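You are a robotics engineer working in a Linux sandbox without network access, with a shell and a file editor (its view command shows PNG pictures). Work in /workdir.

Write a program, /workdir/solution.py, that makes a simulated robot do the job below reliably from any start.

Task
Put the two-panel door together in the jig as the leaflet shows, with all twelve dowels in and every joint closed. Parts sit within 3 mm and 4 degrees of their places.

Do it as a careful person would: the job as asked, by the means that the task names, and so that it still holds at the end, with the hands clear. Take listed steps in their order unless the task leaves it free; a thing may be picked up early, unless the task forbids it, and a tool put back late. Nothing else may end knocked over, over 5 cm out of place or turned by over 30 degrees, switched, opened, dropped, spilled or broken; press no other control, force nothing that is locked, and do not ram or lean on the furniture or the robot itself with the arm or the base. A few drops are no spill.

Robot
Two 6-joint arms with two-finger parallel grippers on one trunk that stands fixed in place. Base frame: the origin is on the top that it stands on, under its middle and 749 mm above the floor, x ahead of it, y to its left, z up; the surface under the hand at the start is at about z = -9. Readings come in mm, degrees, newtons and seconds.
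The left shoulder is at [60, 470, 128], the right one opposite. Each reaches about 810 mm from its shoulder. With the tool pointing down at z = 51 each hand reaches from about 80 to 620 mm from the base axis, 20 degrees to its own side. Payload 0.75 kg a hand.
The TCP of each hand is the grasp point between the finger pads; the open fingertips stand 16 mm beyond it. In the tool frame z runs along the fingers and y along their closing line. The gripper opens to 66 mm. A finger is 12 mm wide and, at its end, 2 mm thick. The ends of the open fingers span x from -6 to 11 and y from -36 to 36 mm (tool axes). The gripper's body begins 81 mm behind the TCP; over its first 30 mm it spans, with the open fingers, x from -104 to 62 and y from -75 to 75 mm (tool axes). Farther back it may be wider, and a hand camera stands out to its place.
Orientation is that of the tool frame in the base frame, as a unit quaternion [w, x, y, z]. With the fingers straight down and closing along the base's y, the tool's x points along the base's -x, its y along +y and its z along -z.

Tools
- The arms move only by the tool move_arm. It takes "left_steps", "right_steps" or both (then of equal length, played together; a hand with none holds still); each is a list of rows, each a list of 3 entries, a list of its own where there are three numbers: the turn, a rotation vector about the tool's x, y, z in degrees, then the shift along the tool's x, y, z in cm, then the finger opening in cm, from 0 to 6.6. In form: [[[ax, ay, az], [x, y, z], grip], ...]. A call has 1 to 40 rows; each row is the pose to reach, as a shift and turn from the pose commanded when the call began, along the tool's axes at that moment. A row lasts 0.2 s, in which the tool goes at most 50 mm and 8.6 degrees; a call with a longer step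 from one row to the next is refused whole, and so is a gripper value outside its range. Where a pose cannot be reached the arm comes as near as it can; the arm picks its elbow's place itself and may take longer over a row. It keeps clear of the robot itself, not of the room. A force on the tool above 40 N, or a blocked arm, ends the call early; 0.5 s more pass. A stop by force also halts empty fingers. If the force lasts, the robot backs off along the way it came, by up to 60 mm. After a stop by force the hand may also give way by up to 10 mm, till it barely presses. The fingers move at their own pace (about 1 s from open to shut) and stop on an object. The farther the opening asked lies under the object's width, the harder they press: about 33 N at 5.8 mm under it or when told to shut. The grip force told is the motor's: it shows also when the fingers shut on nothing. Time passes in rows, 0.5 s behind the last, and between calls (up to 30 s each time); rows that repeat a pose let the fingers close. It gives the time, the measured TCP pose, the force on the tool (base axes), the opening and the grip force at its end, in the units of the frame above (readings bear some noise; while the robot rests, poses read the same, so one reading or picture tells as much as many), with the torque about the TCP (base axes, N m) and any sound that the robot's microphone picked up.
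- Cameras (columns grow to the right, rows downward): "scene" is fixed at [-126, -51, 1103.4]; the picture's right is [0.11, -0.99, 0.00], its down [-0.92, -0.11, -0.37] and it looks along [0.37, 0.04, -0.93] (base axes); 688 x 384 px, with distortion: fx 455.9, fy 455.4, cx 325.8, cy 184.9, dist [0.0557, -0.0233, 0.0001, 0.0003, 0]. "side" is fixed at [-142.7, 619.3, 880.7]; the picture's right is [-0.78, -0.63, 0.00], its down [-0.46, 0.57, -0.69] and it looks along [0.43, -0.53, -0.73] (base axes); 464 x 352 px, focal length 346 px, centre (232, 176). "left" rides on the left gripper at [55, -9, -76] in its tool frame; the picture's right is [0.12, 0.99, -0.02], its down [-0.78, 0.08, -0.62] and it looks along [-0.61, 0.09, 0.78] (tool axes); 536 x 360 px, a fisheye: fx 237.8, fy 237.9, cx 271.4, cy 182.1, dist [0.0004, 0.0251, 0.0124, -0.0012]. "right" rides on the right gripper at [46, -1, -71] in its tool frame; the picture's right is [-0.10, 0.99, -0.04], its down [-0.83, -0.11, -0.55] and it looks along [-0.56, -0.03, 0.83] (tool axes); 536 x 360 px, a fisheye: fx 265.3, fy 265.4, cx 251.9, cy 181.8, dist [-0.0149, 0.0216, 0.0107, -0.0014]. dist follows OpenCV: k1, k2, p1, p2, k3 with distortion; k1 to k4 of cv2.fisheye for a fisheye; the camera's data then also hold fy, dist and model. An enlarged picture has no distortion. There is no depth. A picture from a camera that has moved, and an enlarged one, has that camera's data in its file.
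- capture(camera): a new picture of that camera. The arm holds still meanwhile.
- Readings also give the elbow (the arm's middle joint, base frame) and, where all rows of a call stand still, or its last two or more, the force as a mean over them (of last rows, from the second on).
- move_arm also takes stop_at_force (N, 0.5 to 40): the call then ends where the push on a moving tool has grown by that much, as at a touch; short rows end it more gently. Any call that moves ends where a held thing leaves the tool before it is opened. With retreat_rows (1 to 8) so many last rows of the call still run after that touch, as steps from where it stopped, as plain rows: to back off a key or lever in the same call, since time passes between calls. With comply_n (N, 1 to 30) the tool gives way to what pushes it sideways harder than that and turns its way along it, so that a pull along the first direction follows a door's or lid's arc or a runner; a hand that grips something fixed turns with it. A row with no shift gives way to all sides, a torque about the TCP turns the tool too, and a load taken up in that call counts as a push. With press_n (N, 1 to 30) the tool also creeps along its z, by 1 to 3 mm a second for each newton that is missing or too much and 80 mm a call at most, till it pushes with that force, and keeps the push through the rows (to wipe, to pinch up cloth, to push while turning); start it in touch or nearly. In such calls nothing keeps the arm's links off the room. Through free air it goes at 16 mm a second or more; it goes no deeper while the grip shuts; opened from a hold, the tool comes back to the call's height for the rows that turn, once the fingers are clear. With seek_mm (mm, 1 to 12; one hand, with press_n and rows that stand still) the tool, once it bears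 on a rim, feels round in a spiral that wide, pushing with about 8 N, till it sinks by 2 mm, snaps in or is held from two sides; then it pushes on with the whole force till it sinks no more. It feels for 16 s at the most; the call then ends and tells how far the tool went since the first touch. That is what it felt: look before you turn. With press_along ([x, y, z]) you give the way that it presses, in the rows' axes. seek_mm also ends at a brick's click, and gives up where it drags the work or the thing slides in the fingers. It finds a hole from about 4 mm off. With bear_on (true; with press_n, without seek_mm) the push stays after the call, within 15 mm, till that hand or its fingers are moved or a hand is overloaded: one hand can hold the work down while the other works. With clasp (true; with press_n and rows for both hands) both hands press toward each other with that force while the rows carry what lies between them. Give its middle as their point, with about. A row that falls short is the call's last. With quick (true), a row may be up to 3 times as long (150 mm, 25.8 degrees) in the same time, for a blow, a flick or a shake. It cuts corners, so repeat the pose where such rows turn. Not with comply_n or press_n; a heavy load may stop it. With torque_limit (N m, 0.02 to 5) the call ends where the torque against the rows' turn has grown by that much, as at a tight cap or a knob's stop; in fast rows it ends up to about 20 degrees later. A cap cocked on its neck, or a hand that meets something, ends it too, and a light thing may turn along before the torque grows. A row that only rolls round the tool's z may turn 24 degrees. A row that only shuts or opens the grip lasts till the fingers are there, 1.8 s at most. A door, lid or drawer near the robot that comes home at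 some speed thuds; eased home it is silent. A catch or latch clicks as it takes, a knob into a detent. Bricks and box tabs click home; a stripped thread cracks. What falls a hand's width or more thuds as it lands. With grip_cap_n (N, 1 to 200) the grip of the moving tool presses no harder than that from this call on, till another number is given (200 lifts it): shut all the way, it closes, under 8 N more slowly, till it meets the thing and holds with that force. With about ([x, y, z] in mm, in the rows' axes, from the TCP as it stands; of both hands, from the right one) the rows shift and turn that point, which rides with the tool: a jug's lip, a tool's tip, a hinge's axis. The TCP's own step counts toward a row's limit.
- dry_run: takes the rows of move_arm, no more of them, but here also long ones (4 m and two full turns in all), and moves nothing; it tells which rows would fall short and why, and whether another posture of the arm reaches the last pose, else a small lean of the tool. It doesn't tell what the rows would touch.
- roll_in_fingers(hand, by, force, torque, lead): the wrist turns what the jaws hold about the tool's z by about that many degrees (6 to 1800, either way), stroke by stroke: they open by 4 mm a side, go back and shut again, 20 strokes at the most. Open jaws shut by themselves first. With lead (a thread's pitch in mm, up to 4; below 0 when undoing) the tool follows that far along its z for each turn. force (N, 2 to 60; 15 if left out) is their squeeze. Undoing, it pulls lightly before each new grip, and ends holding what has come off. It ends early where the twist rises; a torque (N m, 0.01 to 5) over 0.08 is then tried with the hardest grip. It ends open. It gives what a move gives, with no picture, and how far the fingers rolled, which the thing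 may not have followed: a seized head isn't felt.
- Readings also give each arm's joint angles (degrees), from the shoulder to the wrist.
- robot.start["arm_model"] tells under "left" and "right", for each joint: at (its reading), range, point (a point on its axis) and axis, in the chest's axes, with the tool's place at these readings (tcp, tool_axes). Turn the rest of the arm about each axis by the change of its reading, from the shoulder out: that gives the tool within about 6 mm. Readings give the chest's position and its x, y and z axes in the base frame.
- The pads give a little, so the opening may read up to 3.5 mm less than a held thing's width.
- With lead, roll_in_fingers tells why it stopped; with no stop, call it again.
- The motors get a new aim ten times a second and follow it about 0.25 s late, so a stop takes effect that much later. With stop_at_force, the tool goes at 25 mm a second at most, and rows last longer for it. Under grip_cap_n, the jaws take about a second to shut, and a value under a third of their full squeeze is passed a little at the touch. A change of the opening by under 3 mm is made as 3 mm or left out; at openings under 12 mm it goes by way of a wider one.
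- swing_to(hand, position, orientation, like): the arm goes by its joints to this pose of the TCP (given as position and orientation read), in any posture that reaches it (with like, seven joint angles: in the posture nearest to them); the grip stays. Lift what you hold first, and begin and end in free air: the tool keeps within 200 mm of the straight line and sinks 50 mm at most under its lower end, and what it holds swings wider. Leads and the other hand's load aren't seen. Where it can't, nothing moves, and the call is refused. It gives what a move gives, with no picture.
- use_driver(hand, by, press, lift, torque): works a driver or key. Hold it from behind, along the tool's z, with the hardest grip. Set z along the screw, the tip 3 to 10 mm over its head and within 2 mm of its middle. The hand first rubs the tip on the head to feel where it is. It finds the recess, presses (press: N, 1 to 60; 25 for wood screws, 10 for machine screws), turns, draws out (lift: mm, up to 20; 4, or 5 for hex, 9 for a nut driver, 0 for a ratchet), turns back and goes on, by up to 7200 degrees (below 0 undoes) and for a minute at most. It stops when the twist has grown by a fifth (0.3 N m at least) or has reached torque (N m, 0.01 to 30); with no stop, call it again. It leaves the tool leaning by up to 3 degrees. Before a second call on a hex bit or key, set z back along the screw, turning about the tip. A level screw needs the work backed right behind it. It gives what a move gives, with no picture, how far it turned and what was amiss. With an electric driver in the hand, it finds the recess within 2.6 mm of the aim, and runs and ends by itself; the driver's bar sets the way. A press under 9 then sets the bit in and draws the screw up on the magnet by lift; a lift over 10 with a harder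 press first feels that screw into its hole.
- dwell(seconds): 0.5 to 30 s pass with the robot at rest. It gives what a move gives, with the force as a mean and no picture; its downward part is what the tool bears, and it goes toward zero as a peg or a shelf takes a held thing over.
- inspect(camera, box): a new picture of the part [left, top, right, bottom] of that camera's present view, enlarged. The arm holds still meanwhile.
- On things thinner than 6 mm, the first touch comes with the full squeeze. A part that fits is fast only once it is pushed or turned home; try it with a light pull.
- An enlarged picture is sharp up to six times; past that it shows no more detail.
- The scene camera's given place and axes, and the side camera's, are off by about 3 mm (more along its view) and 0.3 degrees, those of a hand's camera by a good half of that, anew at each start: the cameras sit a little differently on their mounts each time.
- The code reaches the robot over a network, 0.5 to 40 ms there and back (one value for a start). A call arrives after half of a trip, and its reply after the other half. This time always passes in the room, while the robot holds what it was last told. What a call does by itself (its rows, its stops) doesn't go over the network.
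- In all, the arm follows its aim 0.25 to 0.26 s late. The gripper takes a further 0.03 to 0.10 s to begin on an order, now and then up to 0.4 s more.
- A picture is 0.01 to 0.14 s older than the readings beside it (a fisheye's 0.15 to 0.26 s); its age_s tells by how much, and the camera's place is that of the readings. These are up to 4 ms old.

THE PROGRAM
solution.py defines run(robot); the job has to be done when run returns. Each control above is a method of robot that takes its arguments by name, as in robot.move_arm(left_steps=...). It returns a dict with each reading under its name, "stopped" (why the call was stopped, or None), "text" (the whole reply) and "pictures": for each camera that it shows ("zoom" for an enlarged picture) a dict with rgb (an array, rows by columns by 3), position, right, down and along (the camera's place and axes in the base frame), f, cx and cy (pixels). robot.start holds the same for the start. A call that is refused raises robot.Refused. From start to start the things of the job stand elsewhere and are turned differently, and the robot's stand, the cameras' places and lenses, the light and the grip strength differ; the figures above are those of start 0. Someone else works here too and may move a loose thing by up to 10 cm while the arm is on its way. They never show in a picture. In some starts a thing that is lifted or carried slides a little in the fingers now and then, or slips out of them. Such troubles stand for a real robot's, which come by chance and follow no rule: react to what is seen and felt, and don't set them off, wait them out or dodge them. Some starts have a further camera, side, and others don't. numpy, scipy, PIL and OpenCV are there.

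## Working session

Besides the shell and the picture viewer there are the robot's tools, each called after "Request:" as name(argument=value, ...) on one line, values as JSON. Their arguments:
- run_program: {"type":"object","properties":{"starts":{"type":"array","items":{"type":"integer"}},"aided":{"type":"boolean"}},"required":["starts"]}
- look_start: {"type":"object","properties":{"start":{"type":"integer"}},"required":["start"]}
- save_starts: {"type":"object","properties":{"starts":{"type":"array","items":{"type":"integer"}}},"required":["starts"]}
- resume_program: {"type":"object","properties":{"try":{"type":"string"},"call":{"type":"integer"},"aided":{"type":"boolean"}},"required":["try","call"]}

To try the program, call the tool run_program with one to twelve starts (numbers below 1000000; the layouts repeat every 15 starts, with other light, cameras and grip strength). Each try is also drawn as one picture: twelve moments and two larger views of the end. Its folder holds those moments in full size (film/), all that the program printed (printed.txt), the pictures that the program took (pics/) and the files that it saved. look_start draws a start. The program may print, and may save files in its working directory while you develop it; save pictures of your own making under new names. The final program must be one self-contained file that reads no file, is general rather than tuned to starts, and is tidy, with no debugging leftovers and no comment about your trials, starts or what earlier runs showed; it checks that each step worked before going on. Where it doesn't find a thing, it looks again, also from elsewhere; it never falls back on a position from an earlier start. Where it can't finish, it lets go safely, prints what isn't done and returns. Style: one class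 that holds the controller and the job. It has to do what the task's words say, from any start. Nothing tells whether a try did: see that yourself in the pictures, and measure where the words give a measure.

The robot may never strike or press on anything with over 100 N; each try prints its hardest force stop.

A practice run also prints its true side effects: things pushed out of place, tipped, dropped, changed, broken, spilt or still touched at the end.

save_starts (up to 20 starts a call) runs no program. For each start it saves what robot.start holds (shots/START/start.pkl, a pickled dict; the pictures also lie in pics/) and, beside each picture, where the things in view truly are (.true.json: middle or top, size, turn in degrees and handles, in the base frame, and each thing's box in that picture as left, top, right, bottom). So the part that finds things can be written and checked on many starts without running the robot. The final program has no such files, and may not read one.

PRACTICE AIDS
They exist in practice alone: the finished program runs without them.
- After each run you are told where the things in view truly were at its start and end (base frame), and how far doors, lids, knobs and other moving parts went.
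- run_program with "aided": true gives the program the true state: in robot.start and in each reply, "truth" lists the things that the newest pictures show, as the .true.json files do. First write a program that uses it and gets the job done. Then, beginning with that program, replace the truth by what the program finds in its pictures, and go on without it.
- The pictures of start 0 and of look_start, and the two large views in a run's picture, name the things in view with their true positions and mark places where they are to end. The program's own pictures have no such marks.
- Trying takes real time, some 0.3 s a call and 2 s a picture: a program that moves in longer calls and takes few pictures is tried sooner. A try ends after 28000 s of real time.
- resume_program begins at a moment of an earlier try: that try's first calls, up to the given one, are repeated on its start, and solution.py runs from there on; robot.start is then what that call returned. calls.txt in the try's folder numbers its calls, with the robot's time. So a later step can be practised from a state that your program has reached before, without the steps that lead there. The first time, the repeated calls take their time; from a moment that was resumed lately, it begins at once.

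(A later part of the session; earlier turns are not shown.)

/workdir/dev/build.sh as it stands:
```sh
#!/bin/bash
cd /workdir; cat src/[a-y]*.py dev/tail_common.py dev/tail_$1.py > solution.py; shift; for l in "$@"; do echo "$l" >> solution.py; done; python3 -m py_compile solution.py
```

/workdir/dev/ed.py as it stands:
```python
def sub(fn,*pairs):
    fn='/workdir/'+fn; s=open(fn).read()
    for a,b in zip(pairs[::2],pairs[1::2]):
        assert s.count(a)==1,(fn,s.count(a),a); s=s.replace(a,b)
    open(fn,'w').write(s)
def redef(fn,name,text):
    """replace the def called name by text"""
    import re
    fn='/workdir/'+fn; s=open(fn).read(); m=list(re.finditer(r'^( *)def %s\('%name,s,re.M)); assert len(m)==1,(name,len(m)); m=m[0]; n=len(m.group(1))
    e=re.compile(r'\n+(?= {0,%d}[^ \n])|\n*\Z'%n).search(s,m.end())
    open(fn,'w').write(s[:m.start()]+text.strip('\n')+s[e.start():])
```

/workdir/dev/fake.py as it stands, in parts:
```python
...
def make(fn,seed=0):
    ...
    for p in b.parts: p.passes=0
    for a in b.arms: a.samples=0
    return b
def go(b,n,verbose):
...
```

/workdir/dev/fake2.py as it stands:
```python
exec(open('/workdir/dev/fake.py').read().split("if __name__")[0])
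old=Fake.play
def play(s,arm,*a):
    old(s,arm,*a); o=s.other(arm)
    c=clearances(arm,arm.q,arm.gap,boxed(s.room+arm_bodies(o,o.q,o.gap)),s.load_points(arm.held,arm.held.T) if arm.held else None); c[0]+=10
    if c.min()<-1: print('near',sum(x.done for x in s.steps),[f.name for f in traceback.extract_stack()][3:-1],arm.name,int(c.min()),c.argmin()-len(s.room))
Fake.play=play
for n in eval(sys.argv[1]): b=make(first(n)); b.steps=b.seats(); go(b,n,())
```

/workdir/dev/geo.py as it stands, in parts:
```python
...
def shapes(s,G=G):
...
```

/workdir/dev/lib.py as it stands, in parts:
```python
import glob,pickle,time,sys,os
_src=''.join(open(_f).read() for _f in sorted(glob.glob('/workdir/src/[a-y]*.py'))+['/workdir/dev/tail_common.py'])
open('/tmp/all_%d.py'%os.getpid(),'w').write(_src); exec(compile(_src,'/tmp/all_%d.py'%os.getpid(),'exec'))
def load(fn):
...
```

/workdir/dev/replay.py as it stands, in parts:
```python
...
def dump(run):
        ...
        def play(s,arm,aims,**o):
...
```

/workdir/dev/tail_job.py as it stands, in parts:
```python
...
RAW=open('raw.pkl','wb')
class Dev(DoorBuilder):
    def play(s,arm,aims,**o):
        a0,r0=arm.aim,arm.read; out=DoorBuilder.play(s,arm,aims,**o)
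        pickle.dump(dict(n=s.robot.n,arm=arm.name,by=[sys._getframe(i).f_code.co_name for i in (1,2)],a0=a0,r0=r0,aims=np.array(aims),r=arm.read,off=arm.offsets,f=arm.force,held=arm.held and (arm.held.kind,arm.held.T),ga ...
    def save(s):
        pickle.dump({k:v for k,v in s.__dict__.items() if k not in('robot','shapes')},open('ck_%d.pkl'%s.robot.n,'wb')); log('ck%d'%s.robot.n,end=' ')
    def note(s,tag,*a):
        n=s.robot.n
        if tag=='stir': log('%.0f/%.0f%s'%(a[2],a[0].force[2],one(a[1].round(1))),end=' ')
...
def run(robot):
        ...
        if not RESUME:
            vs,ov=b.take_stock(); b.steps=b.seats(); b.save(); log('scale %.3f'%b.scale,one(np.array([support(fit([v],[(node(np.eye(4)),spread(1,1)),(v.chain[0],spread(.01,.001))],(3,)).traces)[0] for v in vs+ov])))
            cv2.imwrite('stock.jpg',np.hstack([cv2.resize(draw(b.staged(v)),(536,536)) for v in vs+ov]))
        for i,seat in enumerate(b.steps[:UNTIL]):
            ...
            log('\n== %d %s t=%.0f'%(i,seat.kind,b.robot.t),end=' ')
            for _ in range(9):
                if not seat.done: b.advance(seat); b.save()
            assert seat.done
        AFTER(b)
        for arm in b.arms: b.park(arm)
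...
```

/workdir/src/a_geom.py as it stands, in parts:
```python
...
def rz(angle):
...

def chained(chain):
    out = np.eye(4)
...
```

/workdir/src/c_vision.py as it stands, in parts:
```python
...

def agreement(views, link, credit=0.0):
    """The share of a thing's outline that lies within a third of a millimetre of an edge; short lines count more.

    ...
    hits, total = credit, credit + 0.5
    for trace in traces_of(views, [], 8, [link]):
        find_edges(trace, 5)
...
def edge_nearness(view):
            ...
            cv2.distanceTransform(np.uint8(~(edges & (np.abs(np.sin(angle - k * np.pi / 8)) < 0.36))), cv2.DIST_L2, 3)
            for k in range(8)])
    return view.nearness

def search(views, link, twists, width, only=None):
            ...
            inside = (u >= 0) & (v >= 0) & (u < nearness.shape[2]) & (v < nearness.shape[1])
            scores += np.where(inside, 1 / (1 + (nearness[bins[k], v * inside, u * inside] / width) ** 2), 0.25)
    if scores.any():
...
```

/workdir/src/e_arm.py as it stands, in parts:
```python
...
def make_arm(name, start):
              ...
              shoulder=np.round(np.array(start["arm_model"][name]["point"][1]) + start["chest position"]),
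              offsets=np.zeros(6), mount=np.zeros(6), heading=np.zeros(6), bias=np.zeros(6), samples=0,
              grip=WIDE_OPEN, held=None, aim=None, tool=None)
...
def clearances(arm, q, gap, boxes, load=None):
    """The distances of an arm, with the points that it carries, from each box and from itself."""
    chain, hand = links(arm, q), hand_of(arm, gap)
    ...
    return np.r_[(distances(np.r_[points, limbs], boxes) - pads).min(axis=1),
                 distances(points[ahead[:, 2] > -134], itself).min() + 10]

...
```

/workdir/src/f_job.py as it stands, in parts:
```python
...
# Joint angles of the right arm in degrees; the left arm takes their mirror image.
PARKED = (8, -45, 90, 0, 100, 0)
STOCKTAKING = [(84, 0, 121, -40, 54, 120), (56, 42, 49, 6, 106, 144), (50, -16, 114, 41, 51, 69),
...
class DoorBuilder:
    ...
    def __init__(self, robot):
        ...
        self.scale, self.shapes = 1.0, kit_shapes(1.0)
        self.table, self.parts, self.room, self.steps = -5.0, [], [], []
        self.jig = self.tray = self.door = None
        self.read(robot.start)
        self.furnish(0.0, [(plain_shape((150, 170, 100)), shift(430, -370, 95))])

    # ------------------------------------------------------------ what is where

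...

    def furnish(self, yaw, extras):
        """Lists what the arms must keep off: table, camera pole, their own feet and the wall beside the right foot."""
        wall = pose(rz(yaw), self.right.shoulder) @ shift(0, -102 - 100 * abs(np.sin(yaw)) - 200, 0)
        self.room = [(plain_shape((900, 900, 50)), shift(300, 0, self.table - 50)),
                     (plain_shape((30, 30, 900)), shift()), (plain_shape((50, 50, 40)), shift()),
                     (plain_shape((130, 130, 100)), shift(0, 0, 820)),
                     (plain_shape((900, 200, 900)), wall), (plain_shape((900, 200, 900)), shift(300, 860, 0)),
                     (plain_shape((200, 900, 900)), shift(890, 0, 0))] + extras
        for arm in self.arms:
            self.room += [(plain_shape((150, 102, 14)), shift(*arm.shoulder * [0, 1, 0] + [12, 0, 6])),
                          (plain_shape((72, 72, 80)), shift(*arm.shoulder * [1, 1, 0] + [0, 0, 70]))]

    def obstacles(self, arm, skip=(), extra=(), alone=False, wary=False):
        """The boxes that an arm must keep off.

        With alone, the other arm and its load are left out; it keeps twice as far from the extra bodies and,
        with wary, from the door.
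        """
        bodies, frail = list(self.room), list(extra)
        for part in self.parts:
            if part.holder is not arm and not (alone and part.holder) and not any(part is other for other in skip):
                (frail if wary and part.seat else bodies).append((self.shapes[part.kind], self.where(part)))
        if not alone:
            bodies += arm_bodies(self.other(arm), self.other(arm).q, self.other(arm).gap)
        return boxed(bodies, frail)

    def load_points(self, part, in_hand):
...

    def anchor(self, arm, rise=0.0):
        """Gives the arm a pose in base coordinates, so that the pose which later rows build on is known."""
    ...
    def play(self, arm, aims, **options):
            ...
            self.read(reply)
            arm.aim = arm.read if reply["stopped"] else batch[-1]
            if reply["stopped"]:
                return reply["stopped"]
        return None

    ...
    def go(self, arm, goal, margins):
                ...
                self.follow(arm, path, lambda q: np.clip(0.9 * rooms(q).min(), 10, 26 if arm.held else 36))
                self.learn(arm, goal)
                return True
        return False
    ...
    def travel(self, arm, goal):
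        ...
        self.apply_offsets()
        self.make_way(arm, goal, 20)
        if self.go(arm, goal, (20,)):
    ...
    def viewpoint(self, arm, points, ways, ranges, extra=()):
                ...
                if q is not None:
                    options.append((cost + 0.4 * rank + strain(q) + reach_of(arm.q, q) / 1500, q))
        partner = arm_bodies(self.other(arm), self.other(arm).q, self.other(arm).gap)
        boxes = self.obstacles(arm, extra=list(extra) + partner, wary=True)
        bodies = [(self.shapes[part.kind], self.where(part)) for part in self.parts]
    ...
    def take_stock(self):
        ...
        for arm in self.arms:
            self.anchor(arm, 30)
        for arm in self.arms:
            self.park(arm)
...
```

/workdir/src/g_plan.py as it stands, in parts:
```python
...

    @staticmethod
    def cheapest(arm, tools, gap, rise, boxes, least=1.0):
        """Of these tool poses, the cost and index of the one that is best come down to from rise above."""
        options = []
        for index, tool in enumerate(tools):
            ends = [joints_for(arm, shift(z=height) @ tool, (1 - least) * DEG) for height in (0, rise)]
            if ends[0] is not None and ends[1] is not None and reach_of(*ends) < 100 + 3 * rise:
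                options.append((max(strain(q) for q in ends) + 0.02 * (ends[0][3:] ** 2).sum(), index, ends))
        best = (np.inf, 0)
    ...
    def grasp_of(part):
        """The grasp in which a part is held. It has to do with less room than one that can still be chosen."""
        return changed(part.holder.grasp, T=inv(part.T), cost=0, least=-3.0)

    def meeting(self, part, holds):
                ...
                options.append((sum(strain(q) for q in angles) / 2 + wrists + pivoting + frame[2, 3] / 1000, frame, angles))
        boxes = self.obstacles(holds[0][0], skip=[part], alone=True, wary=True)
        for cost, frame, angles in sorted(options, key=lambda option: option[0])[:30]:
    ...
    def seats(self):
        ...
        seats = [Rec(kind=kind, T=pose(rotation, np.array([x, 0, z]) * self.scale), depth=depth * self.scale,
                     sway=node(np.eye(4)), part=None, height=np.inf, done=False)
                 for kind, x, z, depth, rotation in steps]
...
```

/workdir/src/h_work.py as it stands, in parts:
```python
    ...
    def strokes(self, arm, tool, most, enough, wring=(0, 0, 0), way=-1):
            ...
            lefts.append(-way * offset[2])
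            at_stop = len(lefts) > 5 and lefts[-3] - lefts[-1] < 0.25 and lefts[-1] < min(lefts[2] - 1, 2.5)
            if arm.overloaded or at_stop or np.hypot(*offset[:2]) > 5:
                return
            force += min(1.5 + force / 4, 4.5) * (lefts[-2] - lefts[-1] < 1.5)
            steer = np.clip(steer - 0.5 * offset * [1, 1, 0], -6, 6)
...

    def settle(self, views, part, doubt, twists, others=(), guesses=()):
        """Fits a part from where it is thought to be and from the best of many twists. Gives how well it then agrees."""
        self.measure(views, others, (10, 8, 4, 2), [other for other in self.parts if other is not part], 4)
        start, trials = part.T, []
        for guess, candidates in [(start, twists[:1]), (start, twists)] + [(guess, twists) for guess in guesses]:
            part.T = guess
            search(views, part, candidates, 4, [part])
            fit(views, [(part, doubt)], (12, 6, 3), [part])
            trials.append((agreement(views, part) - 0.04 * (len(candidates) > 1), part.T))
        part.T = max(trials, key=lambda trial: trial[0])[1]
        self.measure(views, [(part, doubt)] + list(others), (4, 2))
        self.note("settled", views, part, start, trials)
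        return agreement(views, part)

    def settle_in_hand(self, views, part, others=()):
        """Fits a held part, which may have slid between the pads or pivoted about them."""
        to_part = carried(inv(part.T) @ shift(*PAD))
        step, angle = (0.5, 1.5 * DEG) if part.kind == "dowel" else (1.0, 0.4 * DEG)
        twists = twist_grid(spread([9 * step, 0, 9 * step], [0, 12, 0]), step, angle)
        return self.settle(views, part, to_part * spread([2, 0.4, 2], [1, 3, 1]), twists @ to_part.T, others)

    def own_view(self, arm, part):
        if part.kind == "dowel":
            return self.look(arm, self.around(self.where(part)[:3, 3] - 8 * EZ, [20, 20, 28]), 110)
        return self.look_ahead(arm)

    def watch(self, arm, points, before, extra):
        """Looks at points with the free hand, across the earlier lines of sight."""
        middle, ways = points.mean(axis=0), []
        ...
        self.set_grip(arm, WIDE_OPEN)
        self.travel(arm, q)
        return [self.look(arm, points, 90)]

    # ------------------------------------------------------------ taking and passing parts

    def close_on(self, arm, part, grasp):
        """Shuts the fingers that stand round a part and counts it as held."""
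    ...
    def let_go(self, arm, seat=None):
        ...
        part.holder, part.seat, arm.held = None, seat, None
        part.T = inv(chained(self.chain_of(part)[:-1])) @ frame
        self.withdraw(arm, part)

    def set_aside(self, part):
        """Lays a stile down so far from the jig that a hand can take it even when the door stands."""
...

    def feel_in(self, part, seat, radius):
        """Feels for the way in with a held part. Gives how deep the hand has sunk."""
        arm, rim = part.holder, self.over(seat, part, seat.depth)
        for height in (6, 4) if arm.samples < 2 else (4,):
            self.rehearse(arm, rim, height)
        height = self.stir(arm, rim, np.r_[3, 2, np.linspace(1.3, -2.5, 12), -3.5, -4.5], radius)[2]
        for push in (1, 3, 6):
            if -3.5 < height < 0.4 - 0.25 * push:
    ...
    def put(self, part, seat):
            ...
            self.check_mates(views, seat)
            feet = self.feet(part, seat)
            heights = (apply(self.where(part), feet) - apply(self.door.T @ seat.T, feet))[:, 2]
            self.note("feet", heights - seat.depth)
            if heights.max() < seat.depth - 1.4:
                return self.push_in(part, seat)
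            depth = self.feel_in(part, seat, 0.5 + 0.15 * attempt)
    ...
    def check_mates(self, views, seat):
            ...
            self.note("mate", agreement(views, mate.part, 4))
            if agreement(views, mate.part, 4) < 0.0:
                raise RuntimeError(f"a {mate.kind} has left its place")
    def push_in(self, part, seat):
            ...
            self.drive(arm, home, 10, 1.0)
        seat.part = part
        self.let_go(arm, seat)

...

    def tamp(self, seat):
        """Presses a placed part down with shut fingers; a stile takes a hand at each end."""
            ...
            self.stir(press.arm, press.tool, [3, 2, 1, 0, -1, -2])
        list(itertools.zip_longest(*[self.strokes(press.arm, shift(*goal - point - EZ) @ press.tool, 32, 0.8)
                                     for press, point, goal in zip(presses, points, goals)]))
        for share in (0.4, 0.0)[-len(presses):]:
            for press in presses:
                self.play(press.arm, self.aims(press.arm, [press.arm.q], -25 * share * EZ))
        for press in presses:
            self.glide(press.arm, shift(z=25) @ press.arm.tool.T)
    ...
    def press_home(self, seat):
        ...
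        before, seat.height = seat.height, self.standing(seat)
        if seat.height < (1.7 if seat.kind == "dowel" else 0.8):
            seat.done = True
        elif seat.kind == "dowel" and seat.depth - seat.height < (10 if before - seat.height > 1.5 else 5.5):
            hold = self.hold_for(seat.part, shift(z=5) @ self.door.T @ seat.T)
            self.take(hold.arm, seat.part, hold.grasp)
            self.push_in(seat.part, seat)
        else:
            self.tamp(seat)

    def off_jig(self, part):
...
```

```bash
cd /workdir && cat > dev/cases.py <<'EOF'
exec(open('/workdir/dev/lib.py').read()); exec(open('/workdir/dev/raw.py').read())
DoorBuilder.note=lambda *a:0
def case(fn):
    st,views,a,seat=pickle.load(open(fn,'rb')); b=DoorBuilder.__new__(DoorBuilder); b.__dict__.update(st); b.shapes=kit_shapes(b.scale)
    for v in views: v.image=make_view(dict(rgb=cv2.imread(v.fn+'.png')[...,::-1],f=1,cx=0,cy=0),[],[]).image; b.staged(v)
    return b,views,a,seat
EOF
cat > /tmp/t.py <<'EOF'
exec(open('/workdir/dev/cases.py').read())
def strat(b,k,views,part,doubt,twists,others=(),guesses=()):
    rest=[o for o in b.parts if o is not part]
    if k==0: b.measure(views,others,(10,8,4,2),rest,4)
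    elif k==1:
        search(views,b.door,twist_grid(spread(0,[1.2,0,0]),1,0.06*DEG),6,rest)
        b.measure(views,others,(10,8,4,2),rest)
    elif k==2:
        search(views,b.door,twist_grid(spread(0,[1.2,0,0]),1,0.06*DEG),6,rest)
        b.measure(views,others,(6,4,2),rest,1.5)
    elif k==3:
        b.measure(views[1:],others,(10,8,4,2),rest,4); b.measure(views,others,(6,4,2),rest)
    start,trials=part.T,[]
    for guess,c in [(start,twists[:1]),(start,twists)]+[(g,twists) for g in guesses]:
        part.T=guess; search(views,part,c,4,[part]); fit(views,[(part,doubt)],(12,6,3),[part]); trials.append((agreement(views,part)-.04*(len(c)>1),part.T))
    part.T=max(trials,key=lambda t:t[0])[1]; b.measure(views,[(part,doubt)]+list(others),(4,2))
def whole(v):
    h=t=.5
    for tr in traces_of([v],[],8):
        find_edges(tr,5); match_edges(tr,2.5); _,l,c=np.unique(tr.lines,return_inverse=True,return_counts=True); w=c[l]**-.5
        h+=w@((np.abs(tr.gap)<np.maximum(1.4,v.f/tr.depth/3))&(tr.weight>.02)); t+=w.sum()
    return h/t
res={}
for fn in sorted(glob.glob('cases/*_put.pkl'))[int(sys.argv[1])::2]:
    out=[]
    for k in range(4):
        b,views,a,seat=case(fn); t0=time.time(); strat(b,k,views,*a); part=a[0]
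        e=(apply(b.where(part),b.feet(part,seat))-apply(b.door.T@b.mouth(seat,seat.depth),b.feet(part,seat))).mean(0)
        out.append(dict(ag=agreement(views,part),w=[whole(v) for v in views],e=e,t=time.time()-t0,i=[s is seat for s in b.steps].index(True)))
    res[fn]=out
pickle.dump(res,open('/tmp/r%s.pkl'%sys.argv[1],'wb'))
EOF
export OMP_NUM_THREADS=1; (python3 /tmp/t.py 0 & python3 /tmp/t.py 1; wait); cat > /tmp/u.py <<'EOF'
import pickle,numpy as np
R={**pickle.load(open('/tmp/r0.pkl','rb')),**pickle.load(open('/tmp/r1.pkl','rb'))}; bad=np.zeros(4); W=[]
for fn,o in sorted(R.items()):
    sc=np.array([x['ag']+2*np.mean(x['w']) for x in o])/3; k=sc.argmax(); d=np.array([np.linalg.norm((x['e']-o[k]['e'])[:2]) for x in o]); bad+=d>.6; W.append((min(o[k]['w']),o[k]['ag']))
    if d.max()>.6: print(fn[10:18],o[0]['i'],' | '.join('%.2f %.2f %.2f d%.1f'%(s,x['ag'],min(x['w']),dd) for x,s,dd in zip(o,sc,d)))
print(len(R),bad,np.mean([[x['t'] for x in o] for o in R.values()],0).round(2),np.percentile(W,[0,5,50],axis=0).round(2).T)
EOF
python3 /tmp/u.py
```

```text
103_0827 10 0.95 0.89 0.98 d0.0 | 0.95 0.89 0.98 d0.0 | 0.90 0.84 0.83 d0.7 | 0.95 0.89 0.98 d0.0
103_0839 10 0.74 0.58 0.66 d0.0 | 0.70 0.55 0.63 d0.3 | 0.73 0.57 0.73 d7.1 | 0.74 0.58 0.74 d6.7
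103_0850 10 0.86 0.81 0.81 d0.5 | 0.88 0.85 0.81 d0.0 | 0.73 0.57 0.70 d3.5 | 0.86 0.80 0.81 d0.6
105_0196 2 0.87 0.73 0.90 d0.4 | 0.92 0.88 0.91 d0.0 | 0.93 0.89 0.91 d0.0 | 0.93 0.93 0.88 d0.6
105_0577 7 0.96 0.96 0.95 d0.0 | 0.87 0.87 0.70 d0.4 | 0.96 0.96 0.95 d0.0 | 0.87 0.82 0.83 d2.3
105_0777 11 0.89 0.86 0.83 d1.1 | 0.93 0.93 0.86 d0.0 | 0.95 0.96 0.91 d0.0 | 0.86 0.76 0.81 d0.8
105_0826 12 0.83 0.85 0.71 d0.7 | 0.89 0.97 0.80 d0.1 | 0.90 0.98 0.79 d0.0 | 0.86 0.98 0.66 d3.0
105_1021 15 0.89 0.88 0.77 d0.1 | 0.92 0.96 0.80 d0.0 | 0.92 0.96 0.80 d0.0 | 0.80 0.95 0.45 d3.1
105_1096 16 0.93 0.95 0.83 d0.0 | 0.92 0.96 0.83 d0.0 | 0.92 0.95 0.83 d0.7 | 0.91 0.91 0.80 d0.0
105_1208 18 0.94 0.98 0.86 d0.6 | 0.94 0.98 0.85 d0.6 | 0.95 0.98 0.85 d0.0 | 0.94 0.98 0.84 d0.5
108_0661 10 0.95 0.91 0.96 d0.9 | 0.93 0.86 0.95 d0.3 | 0.91 0.94 0.79 d3.3 | 0.96 0.93 0.96 d0.0
108_0808 13 0.77 0.70 0.62 d1.8 | 0.91 0.95 0.75 d0.0 | 0.86 0.87 0.72 d0.5 | 0.91 0.95 0.75 d0.0
108_0823 13 0.85 0.92 0.79 d0.5 | 0.76 0.77 0.69 d1.8 | 0.87 0.94 0.81 d0.0 | 0.85 0.92 0.78 d0.0
108_0954 15 0.66 0.51 0.69 d3.0 | 0.87 0.90 0.80 d0.3 | 0.90 0.97 0.82 d0.0 | 0.86 0.90 0.79 d0.4
108_1190 18 0.94 0.99 0.84 d0.0 | 0.93 0.99 0.82 d1.0 | 0.93 0.99 0.77 d0.4 | 0.94 0.98 0.84 d0.2
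108_1210 18 0.76 0.75 0.56 d0.0 | 0.74 0.72 0.48 d0.6 | 0.74 0.70 0.52 d1.0 | 0.74 0.68 0.59 d1.6
112_1027 14 0.97 0.98 0.92 d0.0 | 0.95 0.98 0.90 d0.0 | 0.97 0.98 0.92 d0.0 | 0.80 0.81 0.53 d1.7
112_1099 15 0.96 0.98 0.89 d0.0 | 0.87 0.83 0.73 d0.3 | 0.94 0.94 0.84 d0.1 | 0.70 0.57 0.57 d4.9
112_1346 18 0.87 0.87 0.65 d1.0 | 0.90 0.94 0.79 d0.4 | 0.92 0.95 0.87 d0.0 | 0.87 0.88 0.66 d1.2
113_0550 8 0.93 0.97 0.86 d0.3 | 0.93 0.97 0.86 d0.6 | 0.93 0.97 0.87 d0.0 | 0.93 0.97 0.85 d0.3
113_0929 15 0.86 0.83 0.75 d0.6 | 0.93 0.97 0.86 d0.0 | 0.89 0.88 0.84 d0.0 | 0.79 0.91 0.51 d2.8
113_0941 15 0.79 0.66 0.69 d0.0 | 0.88 0.96 0.76 d0.0 | 0.86 0.89 0.72 d0.3 | 0.78 0.87 0.60 d2.4
113_1088 17 0.75 0.65 0.57 d3.1 | 0.91 0.98 0.79 d0.2 | 0.95 0.98 0.92 d0.0 | 0.94 0.98 0.88 d0.1
113_1193 18 0.95 0.99 0.88 d0.0 | 0.95 0.99 0.88 d0.9 | 0.95 0.99 0.89 d0.0 | 0.95 0.99 0.89 d0.0
148 [ 8.  6.  6. 12.] [0.74 0.7  0.7  0.81] [[0.56 0.79 0.88]
 [0.58 0.89 0.96]]
```

```bash
cd /workdir && python3 - <<'EOF'
import pickle,numpy as np,re
for k in (105,108,112,113):
    tr=pickle.load(open('runs/041_start%d/truth.pkl'%k,'rb')); n=tr[-1][0]; s=float(re.search(r'scale (\S+)',open('runs/041_start%d/log.txt'%k).read()).group(1))
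    z={}
    for m,name,c,yaw,tilt in tr:
        if m>n-14: z.setdefault(name[-5:],set()).add(round(float(c[2]),2))
    print(k,s,round(111*s,1),round(222*s,1),{a:sorted(b) for a,b in z.items()})
EOF
```

```text
105 0.933 103.6 207.1 {'stile': [18.0, 225.0], ' rail': [122.0], 'panel': [121.0], 'dowel': [38.0, 39.0, 202.0, 203.0]}
108 0.983 109.1 218.2 {'stile': [25.0, 244.0], ' rail': [134.0], 'panel': [133.0], 'dowel': [47.0, 219.0, 220.0]}
112 0.938 104.1 208.2 {'stile': [26.0, 234.0], ' rail': [130.0], 'panel': [129.0], 'dowel': [46.0, 211.0, 212.0]}
113 0.966 107.2 214.5 {'stile': [22.0, 236.0], ' rail': [129.0], 'panel': [128.0], 'dowel': [43.0, 44.0, 46.0, 213.0]}
```

```bash
cd /workdir
cat > /tmp/e.py <<'EOF'
exec(open('/workdir/dev/ed.py').read())
sub('src/c_vision.py','def agreement(views, link, credit=0.0):','def agreement(views, link=None, credit=0.0):',"share of a thing's outline that lies","share of an outline, or of all, that lies",
'traces_of(views, [], 8, [link]):','traces_of(views, [], 8, link and [link]):','            for k in range(8)])\n','            for k in range(8)]).clip(0, 200).astype(np.float16)\n',
'1 / (1 + (nearness[bins[k], v * inside, u * inside] / width) ** 2), 0.25)','1 / (1 + (np.float32(nearness[bins[k], v * inside, u * inside]) / width) ** 2), 0.25)')
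sub('src/e_arm.py','samples=0,','samples=0, wear=0,','from each box and from itself.','from each box, from itself and from its waist axis.',
'itself).min() + 10]','itself).min() + 10,\n                 (chain.points[3] - chain.points[0]) @ np.cross(chain.axes[1], EZ) - 30]')
sub('src/f_job.py','PARKED = (8, -45, 90','PARKED = (8, -40, 90',
'''            arm.aim = arm.read if reply["stopped"] else batch[-1]
            if reply["stopped"]:
                return reply["stopped"]
''','''            arm.aim, arm.wear = batch[-1], arm.wear + 1
            if reply["stopped"] or "out of reach" in reply["text"]:
                arm.aim, arm.wear = arm.read - sag(links(arm, arm.read)), np.inf
                return reply["stopped"] or "out of reach"
''','''                self.learn(arm, goal)
''','''                if arm.wear > 40 and rooms(arm.q).min() > 15:
                    self.anchor(arm, arm.aim)
                self.learn(arm, goal)
''','''            self.anchor(arm, 30)
''','''            raised = joints_for(arm, shift(z=40) @ arm.tool.T, 0.3)
            self.anchor(arm, arm.q if raised is None else raised)
''')
redef('src/f_job.py','anchor','''
    def anchor(self, arm, aim):
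        """Gives the arm an aim close by in base coordinates. Rows build on the last aim, so its errors add up."""
        arm.aim, arm.wear = aim, 0
        tool = links(arm.nominal, aim).tool
        like = np.insert(aim * arm.signs / DEG, 2, 0).tolist()
        try:
            self.read(self.robot.swing_to(hand=arm.name, position=tool[:3, 3].tolist(), like=like,
                                          orientation=np.roll(Rotation.from_matrix(tool[:3, :3]).as_quat(), 1).tolist()))
        except self.robot.Refused:
            arm.aim, arm.wear = arm.read - sag(links(arm, arm.read)), np.inf
''')
sub('src/f_job.py','''        arm.aim, arm.wear = aim, 0
''','','''            arm.aim, arm.wear = arm.read - sag(links(arm, arm.read)), np.inf

    def aims''','''            return
        arm.aim, arm.wear = aim, 0

    def aims''','''        self.read(robot.start)
''','''        self.read(robot.start)
        for arm in self.arms:
            self.lose_aim(arm)
''','''                arm.aim, arm.wear = arm.read - sag(links(arm, arm.read)), np.inf
''','''                self.lose_aim(arm)
''','''    def anchor(self''','''    @staticmethod
    def lose_aim(arm):
        """Guesses the aim of an arm that merely holds its place."""
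        arm.aim, arm.wear = arm.read - sag(links(arm, arm.read)), np.inf

    def anchor(self''')
redef('src/f_job.py','furnish','''
    def furnish(self, yaw, extras):
        """Lists what the arms must keep off: the table, the walls, their own feet and the camera's pole."""
        wall = pose(rz(yaw), self.right.shoulder) @ shift(0, -102 - 100 * abs(np.sin(yaw)) - 200, 0)
        self.room = [(plain_shape((900, 900, 50)), shift(300, 0, self.table - 50)),
                     (plain_shape((30, 30, 900)), shift()), (plain_shape((50, 50, 40)), shift()),
                     (plain_shape((130, 130, 100)), shift(0, 0, 820)),
                     (plain_shape((900, 200, 900)), wall), (plain_shape((900, 200, 900)), shift(300, 860, 0)),
                     (plain_shape((200, 900, 900)), shift(890, 0, 0))] + extras
        self.room += [(plain_shape((150, 102, 14)), shift(12, arm.shoulder[1], 6)) for arm in self.arms]
        self.waists = [(plain_shape((72, 72, 80)), shift(*arm.shoulder[:2], 70)) for arm in self.arms]
''')
redef('src/f_job.py','obstacles','''
    def obstacles(self, arm, skip=(), extra=(), alone=False, wary=False):
        """The boxes that an arm must keep off.

        With alone, the other arm and its load are left out. With wary, it keeps twice as far from door and robot.
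        """
        sturdy, frail = list(self.room), self.waists + list(extra)
        for part in self.parts:
            if part.holder is not arm and not (alone and part.holder) and not any(part is other for other in skip):
                (frail if part.seat else sturdy).append((self.shapes[part.kind], self.where(part)))
        if not alone:
            frail += arm_bodies(self.other(arm), self.other(arm).q, self.other(arm).gap)
        return boxed(sturdy, frail) if wary else boxed(sturdy + frail)
''')
sub('src/f_job.py','extra=list(extra) + partner, wary=True','extra=extra, wary=True','self.table, self.parts, self.room, self.steps = -5.0, [], [], []','self.table, self.parts, self.room, self.waists, self.steps = -5.0, [], [], [], []',
'self.make_way(arm, goal, 20)','self.make_way(arm, goal, 30)','reach_of(arm.q, q) / 1500, q))','reach_of(arm.q, q) / 1500 + self.rng.uniform(0, 0.1), q))')
sub('src/g_plan.py','(1 - least) * DEG)','4 * DEG * (least < 1))','options.append((max(strain(q) for q in ends)','options.append((3 * max(strain(q) for q in ends)',
'cost=0, least=-3.0)','cost=0, least=-3.0 * (part.kind == "dowel"))','part=None, height=np.inf, done=False)','part=None, height=np.inf, pressed=False, done=False)')
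redef('src/h_work.py','settle','''
    def settle(self, views, part, doubt, twists, others=(), guesses=()):
        """Fits the scene and then a part, each from several beginnings. Gives how well the part then agrees."""
        rest = [other for other in self.parts if other is not part]
        nodes = [view.chain[0] for view in views] + [arm.tool for arm in self.arms] + [self.door, part]
        nodes += [entry[0] for entry in others]
        before, start, results = [link.T for link in nodes], part.T, []
        for lean, seek in ((1.2, 1.5), (0, 4), (1.2, 0)):
            restore(nodes, before)
            search(views, self.door, twist_grid(spread(0, [lean * self.steps[0].done, 0, 0]), 1, 0.06 * DEG), 6, rest)
            self.measure(views, others, (6, 4, 2) if lean and seek else (10, 8, 4, 2), rest, seek)
            trials = []
            for guess, candidates in [(start, twists[:1]), (start, twists)] + [(guess, twists) for guess in guesses]:
                part.T = guess
                search(views, part, candidates, 4, [part])
                fit(views, [(part, doubt)], (12, 6, 3), [part])
                trials.append((agreement(views, part) - 0.04 * (len(candidates) > 1), part.T))
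            part.T = max(trials, key=lambda trial: trial[0])[1]
            self.measure(views, [(part, doubt)] + list(others), (4, 2))
            merit = (agreement(views, part) + 2 * np.mean([agreement([view], credit=0.5) for view in views])) / 3
            results.append((merit, [link.T for link in nodes], [arm.base for arm in self.arms]))
            if merit > 0.93:
                break
        _, frames, (self.left.base, self.right.base) = max(results, key=lambda result: result[0])
        restore(nodes, frames)
        self.note("settled", views, part, start, results)
        return agreement(views, part)
''')
sub('src/a_geom.py','def chained(chain):','''def restore(nodes, frames):
    for link, frame in zip(nodes, frames):
        link.T = frame


def chained(chain):''')
sub('src/h_work.py','''        before, start, results = [''','''        views = [self.staged(view) for view in views]
        before, start, results = [''','''        for height in (6, 4) if arm.samples < 2 else (4,):
            self.rehearse(arm, rim, height)
''','''        self.approach(arm, shift(z=7) @ rim, 4)
        self.rehearse(arm, rim, 4)
''','for push in (1, 3, 6):','for push in (1, 1) if part.kind == "panel" else (1, 3, 6):',
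'min(lefts[2] - 1, 2.5)','min(lefts[2] - 1, 3.2)','if arm.overloaded or at_stop or','if arm.overloaded or at_stop or abs(arm.force[2]) > 34 or',
'force += min(1.5 + force / 4, 4.5)','force += min(1.5 + force / 4, 4.5, (38 - abs(arm.force[2])) / 2.5)',
'''        self.travel(arm, q)
        return [self.look(arm, points, 90)]''','''        try:
            self.travel(arm, q)
        except RuntimeError as trouble:
            print(f"One look is left out: {trouble}.")
            return []
        return [self.look(arm, points, 90)]''','agreement(views, mate.part, 4) < 0.0','agreement(views, mate.part, 4) < 0.5',
'def tamp(self, seat):','def tamp(self, seat, most, enough):','press.tool, 32, 0.8)','press.tool, most, enough)',
'''        for share in (0.4, 0.0)[-len(presses):]:
            for press in presses:
                self.play(press.arm, self.aims(press.arm, [press.arm.q], -25 * share * EZ))
''','''        seat.pressed = True
        for share in (0.3, 0.0)[-len(presses):]:
            for press in presses:
                self.play(press.arm, self.aims(press.arm, [press.arm.q], -most * share * EZ))
''','''        if seat.height < (1.7 if seat.kind == "dowel" else 0.8):
            seat.done = True
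''','''        if seat.height < (1.7 if seat.kind == "dowel" else 0.8):
            seat.done = seat.pressed or seat is not self.steps[-1]
            if not seat.done:
                self.tamp(seat, 19, -3)
''','self.tamp(seat)\n','self.tamp(seat, 34, 0.8)\n')
open('/workdir/src/i_build.py','w').write('''
    # ------------------------------------------------------------ setbacks, and the job as a whole

    def back_off(self, arm):
        """Takes an arm out of a tight spot, back or up as gives more room."""
        boxes, load, start = self.obstacles(arm), self.load_of(arm), arm.tool.T

        def room(way):
            path = [joints_for(arm, shift(*way * share) @ start, 7 * DEG) for share in (0.25, 0.5, 1)]
            return sum(-99 if q is None else clearance(arm, q, arm.gap, boxes, load) for q in path)

        if clearance(arm, arm.q, arm.gap, boxes, load) < 12:
            self.glide(arm, shift(*max([30 * EZ, -STANDOFF * start[:3, 2], 0 * EZ], key=room)) @ start, 5)

    def regroup(self, seat):
        """After a setback, frees the hands and finds out what they still hold."""
        for arm in sorted(self.arms, key=lambda arm: bool(arm.held)):
            if not arm.held:
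                self.set_grip(arm, max(arm.grip, opened(arm.gap)))
            elif arm.held.kind == seat.kind and self.is_started(arm.held, seat):
                self.let_go(arm, seat)
            self.back_off(arm)

    def fill(self, seat):
        setback = None
        for _ in range(18):
            try:
                if setback:
                    self.regroup(seat)
                setback = self.advance(seat)
            except (RuntimeError, self.robot.Refused) as trouble:
                print(f"Setback: {trouble}.")
                self.note("setback")
                setback = trouble
            if seat.done:
                return
        raise RuntimeError(setback or f"the {seat.kind} does not go home")
''')
sub('src/h_work.py','''            feet = self.feet(part, seat)
            heights = (apply(self.where(part), feet) - apply(self.door.T @ seat.T, feet))[:, 2]
            self.note("feet", heights - seat.depth)
            if heights.max() < seat.depth - 1.4:
''','''            if self.is_started(part, seat):
''','''    def feel_in(self''','''    def is_started(self, part, seat):
        """Whether a held part is over its seat and has both feet below the rim."""
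        feet = self.feet(part, seat)
        errors = apply(self.where(part), feet) - apply(self.door.T @ seat.T, feet)
        self.note("feet", errors[:, 2] - seat.depth)
        return errors[:, 2].max() < seat.depth - 1.4 and np.hypot(*errors.mean(axis=0)[:2]) < 5

    def feel_in(self''','''        seat.part = part
        self.let_go(arm, seat)''','''        self.let_go(arm, seat)''','''        part.T = inv(chained(self.chain_of(part)[:-1])) @ frame
''','''        part.T = inv(chained(self.chain_of(part)[:-1])) @ frame
        if seat:
            seat.part = part
''')
sub('dev/tail_job.py','''            for _ in range(9):
                if not seat.done: b.advance(seat); b.save()
            assert seat.done
''','''            b.fill(seat)
''','''    def note(s,tag,*a):
''','''    def advance(s,seat): DoorBuilder.advance(s,seat); s.save()
    def anchor(s,arm,aim):
        r0=arm.read; DoorBuilder.anchor(s,arm,aim); log('A%s%s'%(one(offset_between(links(arm,r0).tool,links(arm,arm.read).tool)[:3].round()),'!'*bool(arm.wear)),end=' ')
        pickle.dump(dict(n=s.robot.n,arm=arm.name,by=['anchor',''],r=arm.read,f=arm.force,gap=arm.gap,held=None),RAW)
    def note(s,tag,*a):
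        if tag=='setback': log('\\nSETBACK #%d'%s.robot.n,sys.exc_info()[1],[f.name for f in traceback.extract_tb(sys.exc_info()[2])][1:])
''',"gap=arm.gap,stop=out)","gap=arm.gap,stop=out,wear=arm.wear)","for v in vs+ov]))\n        for i","for v in vs+ov])); del vs,ov\n        for i")
sub('dev/fake.py',"    for a in b.arms: a.samples=0\n","    for a in b.arms: a.samples=a.wear=0\n    b.furnish(np.arctan2(-b.jig.T[0,0],b.jig.T[1,0]),[b.leaflet])\n")
EOF
python3 /tmp/e.py; cat > /tmp/t.py <<'EOF'
exec(open('/workdir/dev/cases.py').read())
for fn in ['108_0954_put','113_1088_put','105_1246_standing','108_1008_standing','100_0188_take','112_1290_hand_over']:
    b,views,a,seat=case('cases/041_%s.pkl'%fn); t0=time.time(); print(fn,round(b.settle(views,*a),2),round(time.time()-t0,1),end='; ')
EOF
export OMP_NUM_THREADS=1; python3 /tmp/t.py; (python3 dev/fake2.py '[0,10,13]' > /tmp/f1.txt 2>&1 &  python3 dev/fake2.py '[11,12,4]' > /tmp/f2.txt 2>&1; wait); cut -c1-200 /tmp/f1.txt /tmp/f2.txt | head -30
```

```text
108_0954_put 0.97 1.5; 113_1088_put 0.98 0.6; 105_1246_standing 0.47 5.0; 108_1008_standing 0.94 2.0; 100_0188_take 0.89 0.2; 112_1290_hand_over 0.97 0.3; 0 t=4744 calls=1193 cpu=167 close [15, 20, 20, 20, 20, 20, 20, 20] 39
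10 t=4410 calls=1189 cpu=143 close [20, 20, 20, 20, 20, 20, 20, 20] 20
13 t=4402 calls=1207 cpu=149 close [13, 20, 20, 20, 20, 24, 25, 25] 24
11 t=4425 calls=1209 cpu=148 close [15, 20, 20, 20, 20, 20, 20, 20] 35
near 8 ['hand_over', 'glide', 'follow', 'follow'] right -2 5
12 t=4301 calls=1217 cpu=140 close [20, 20, 23, 23, 23, 24, 25, 25] 21
4 t=4384 calls=1203 cpu=135 close [20, 20, 20, 20, 20, 22, 22, 24] 20
```

```bash
cd /workdir && python3 - <<'EOF'
exec(open('/workdir/dev/ed.py').read())
sub('src/i_build.py','self.set_grip(arm, max(arm.grip, opened(arm.gap)))','self.set_grip(arm, arm.grip or opened(arm.gap))')
EOF
dev/build.sh job
```

```text
(no output)
```

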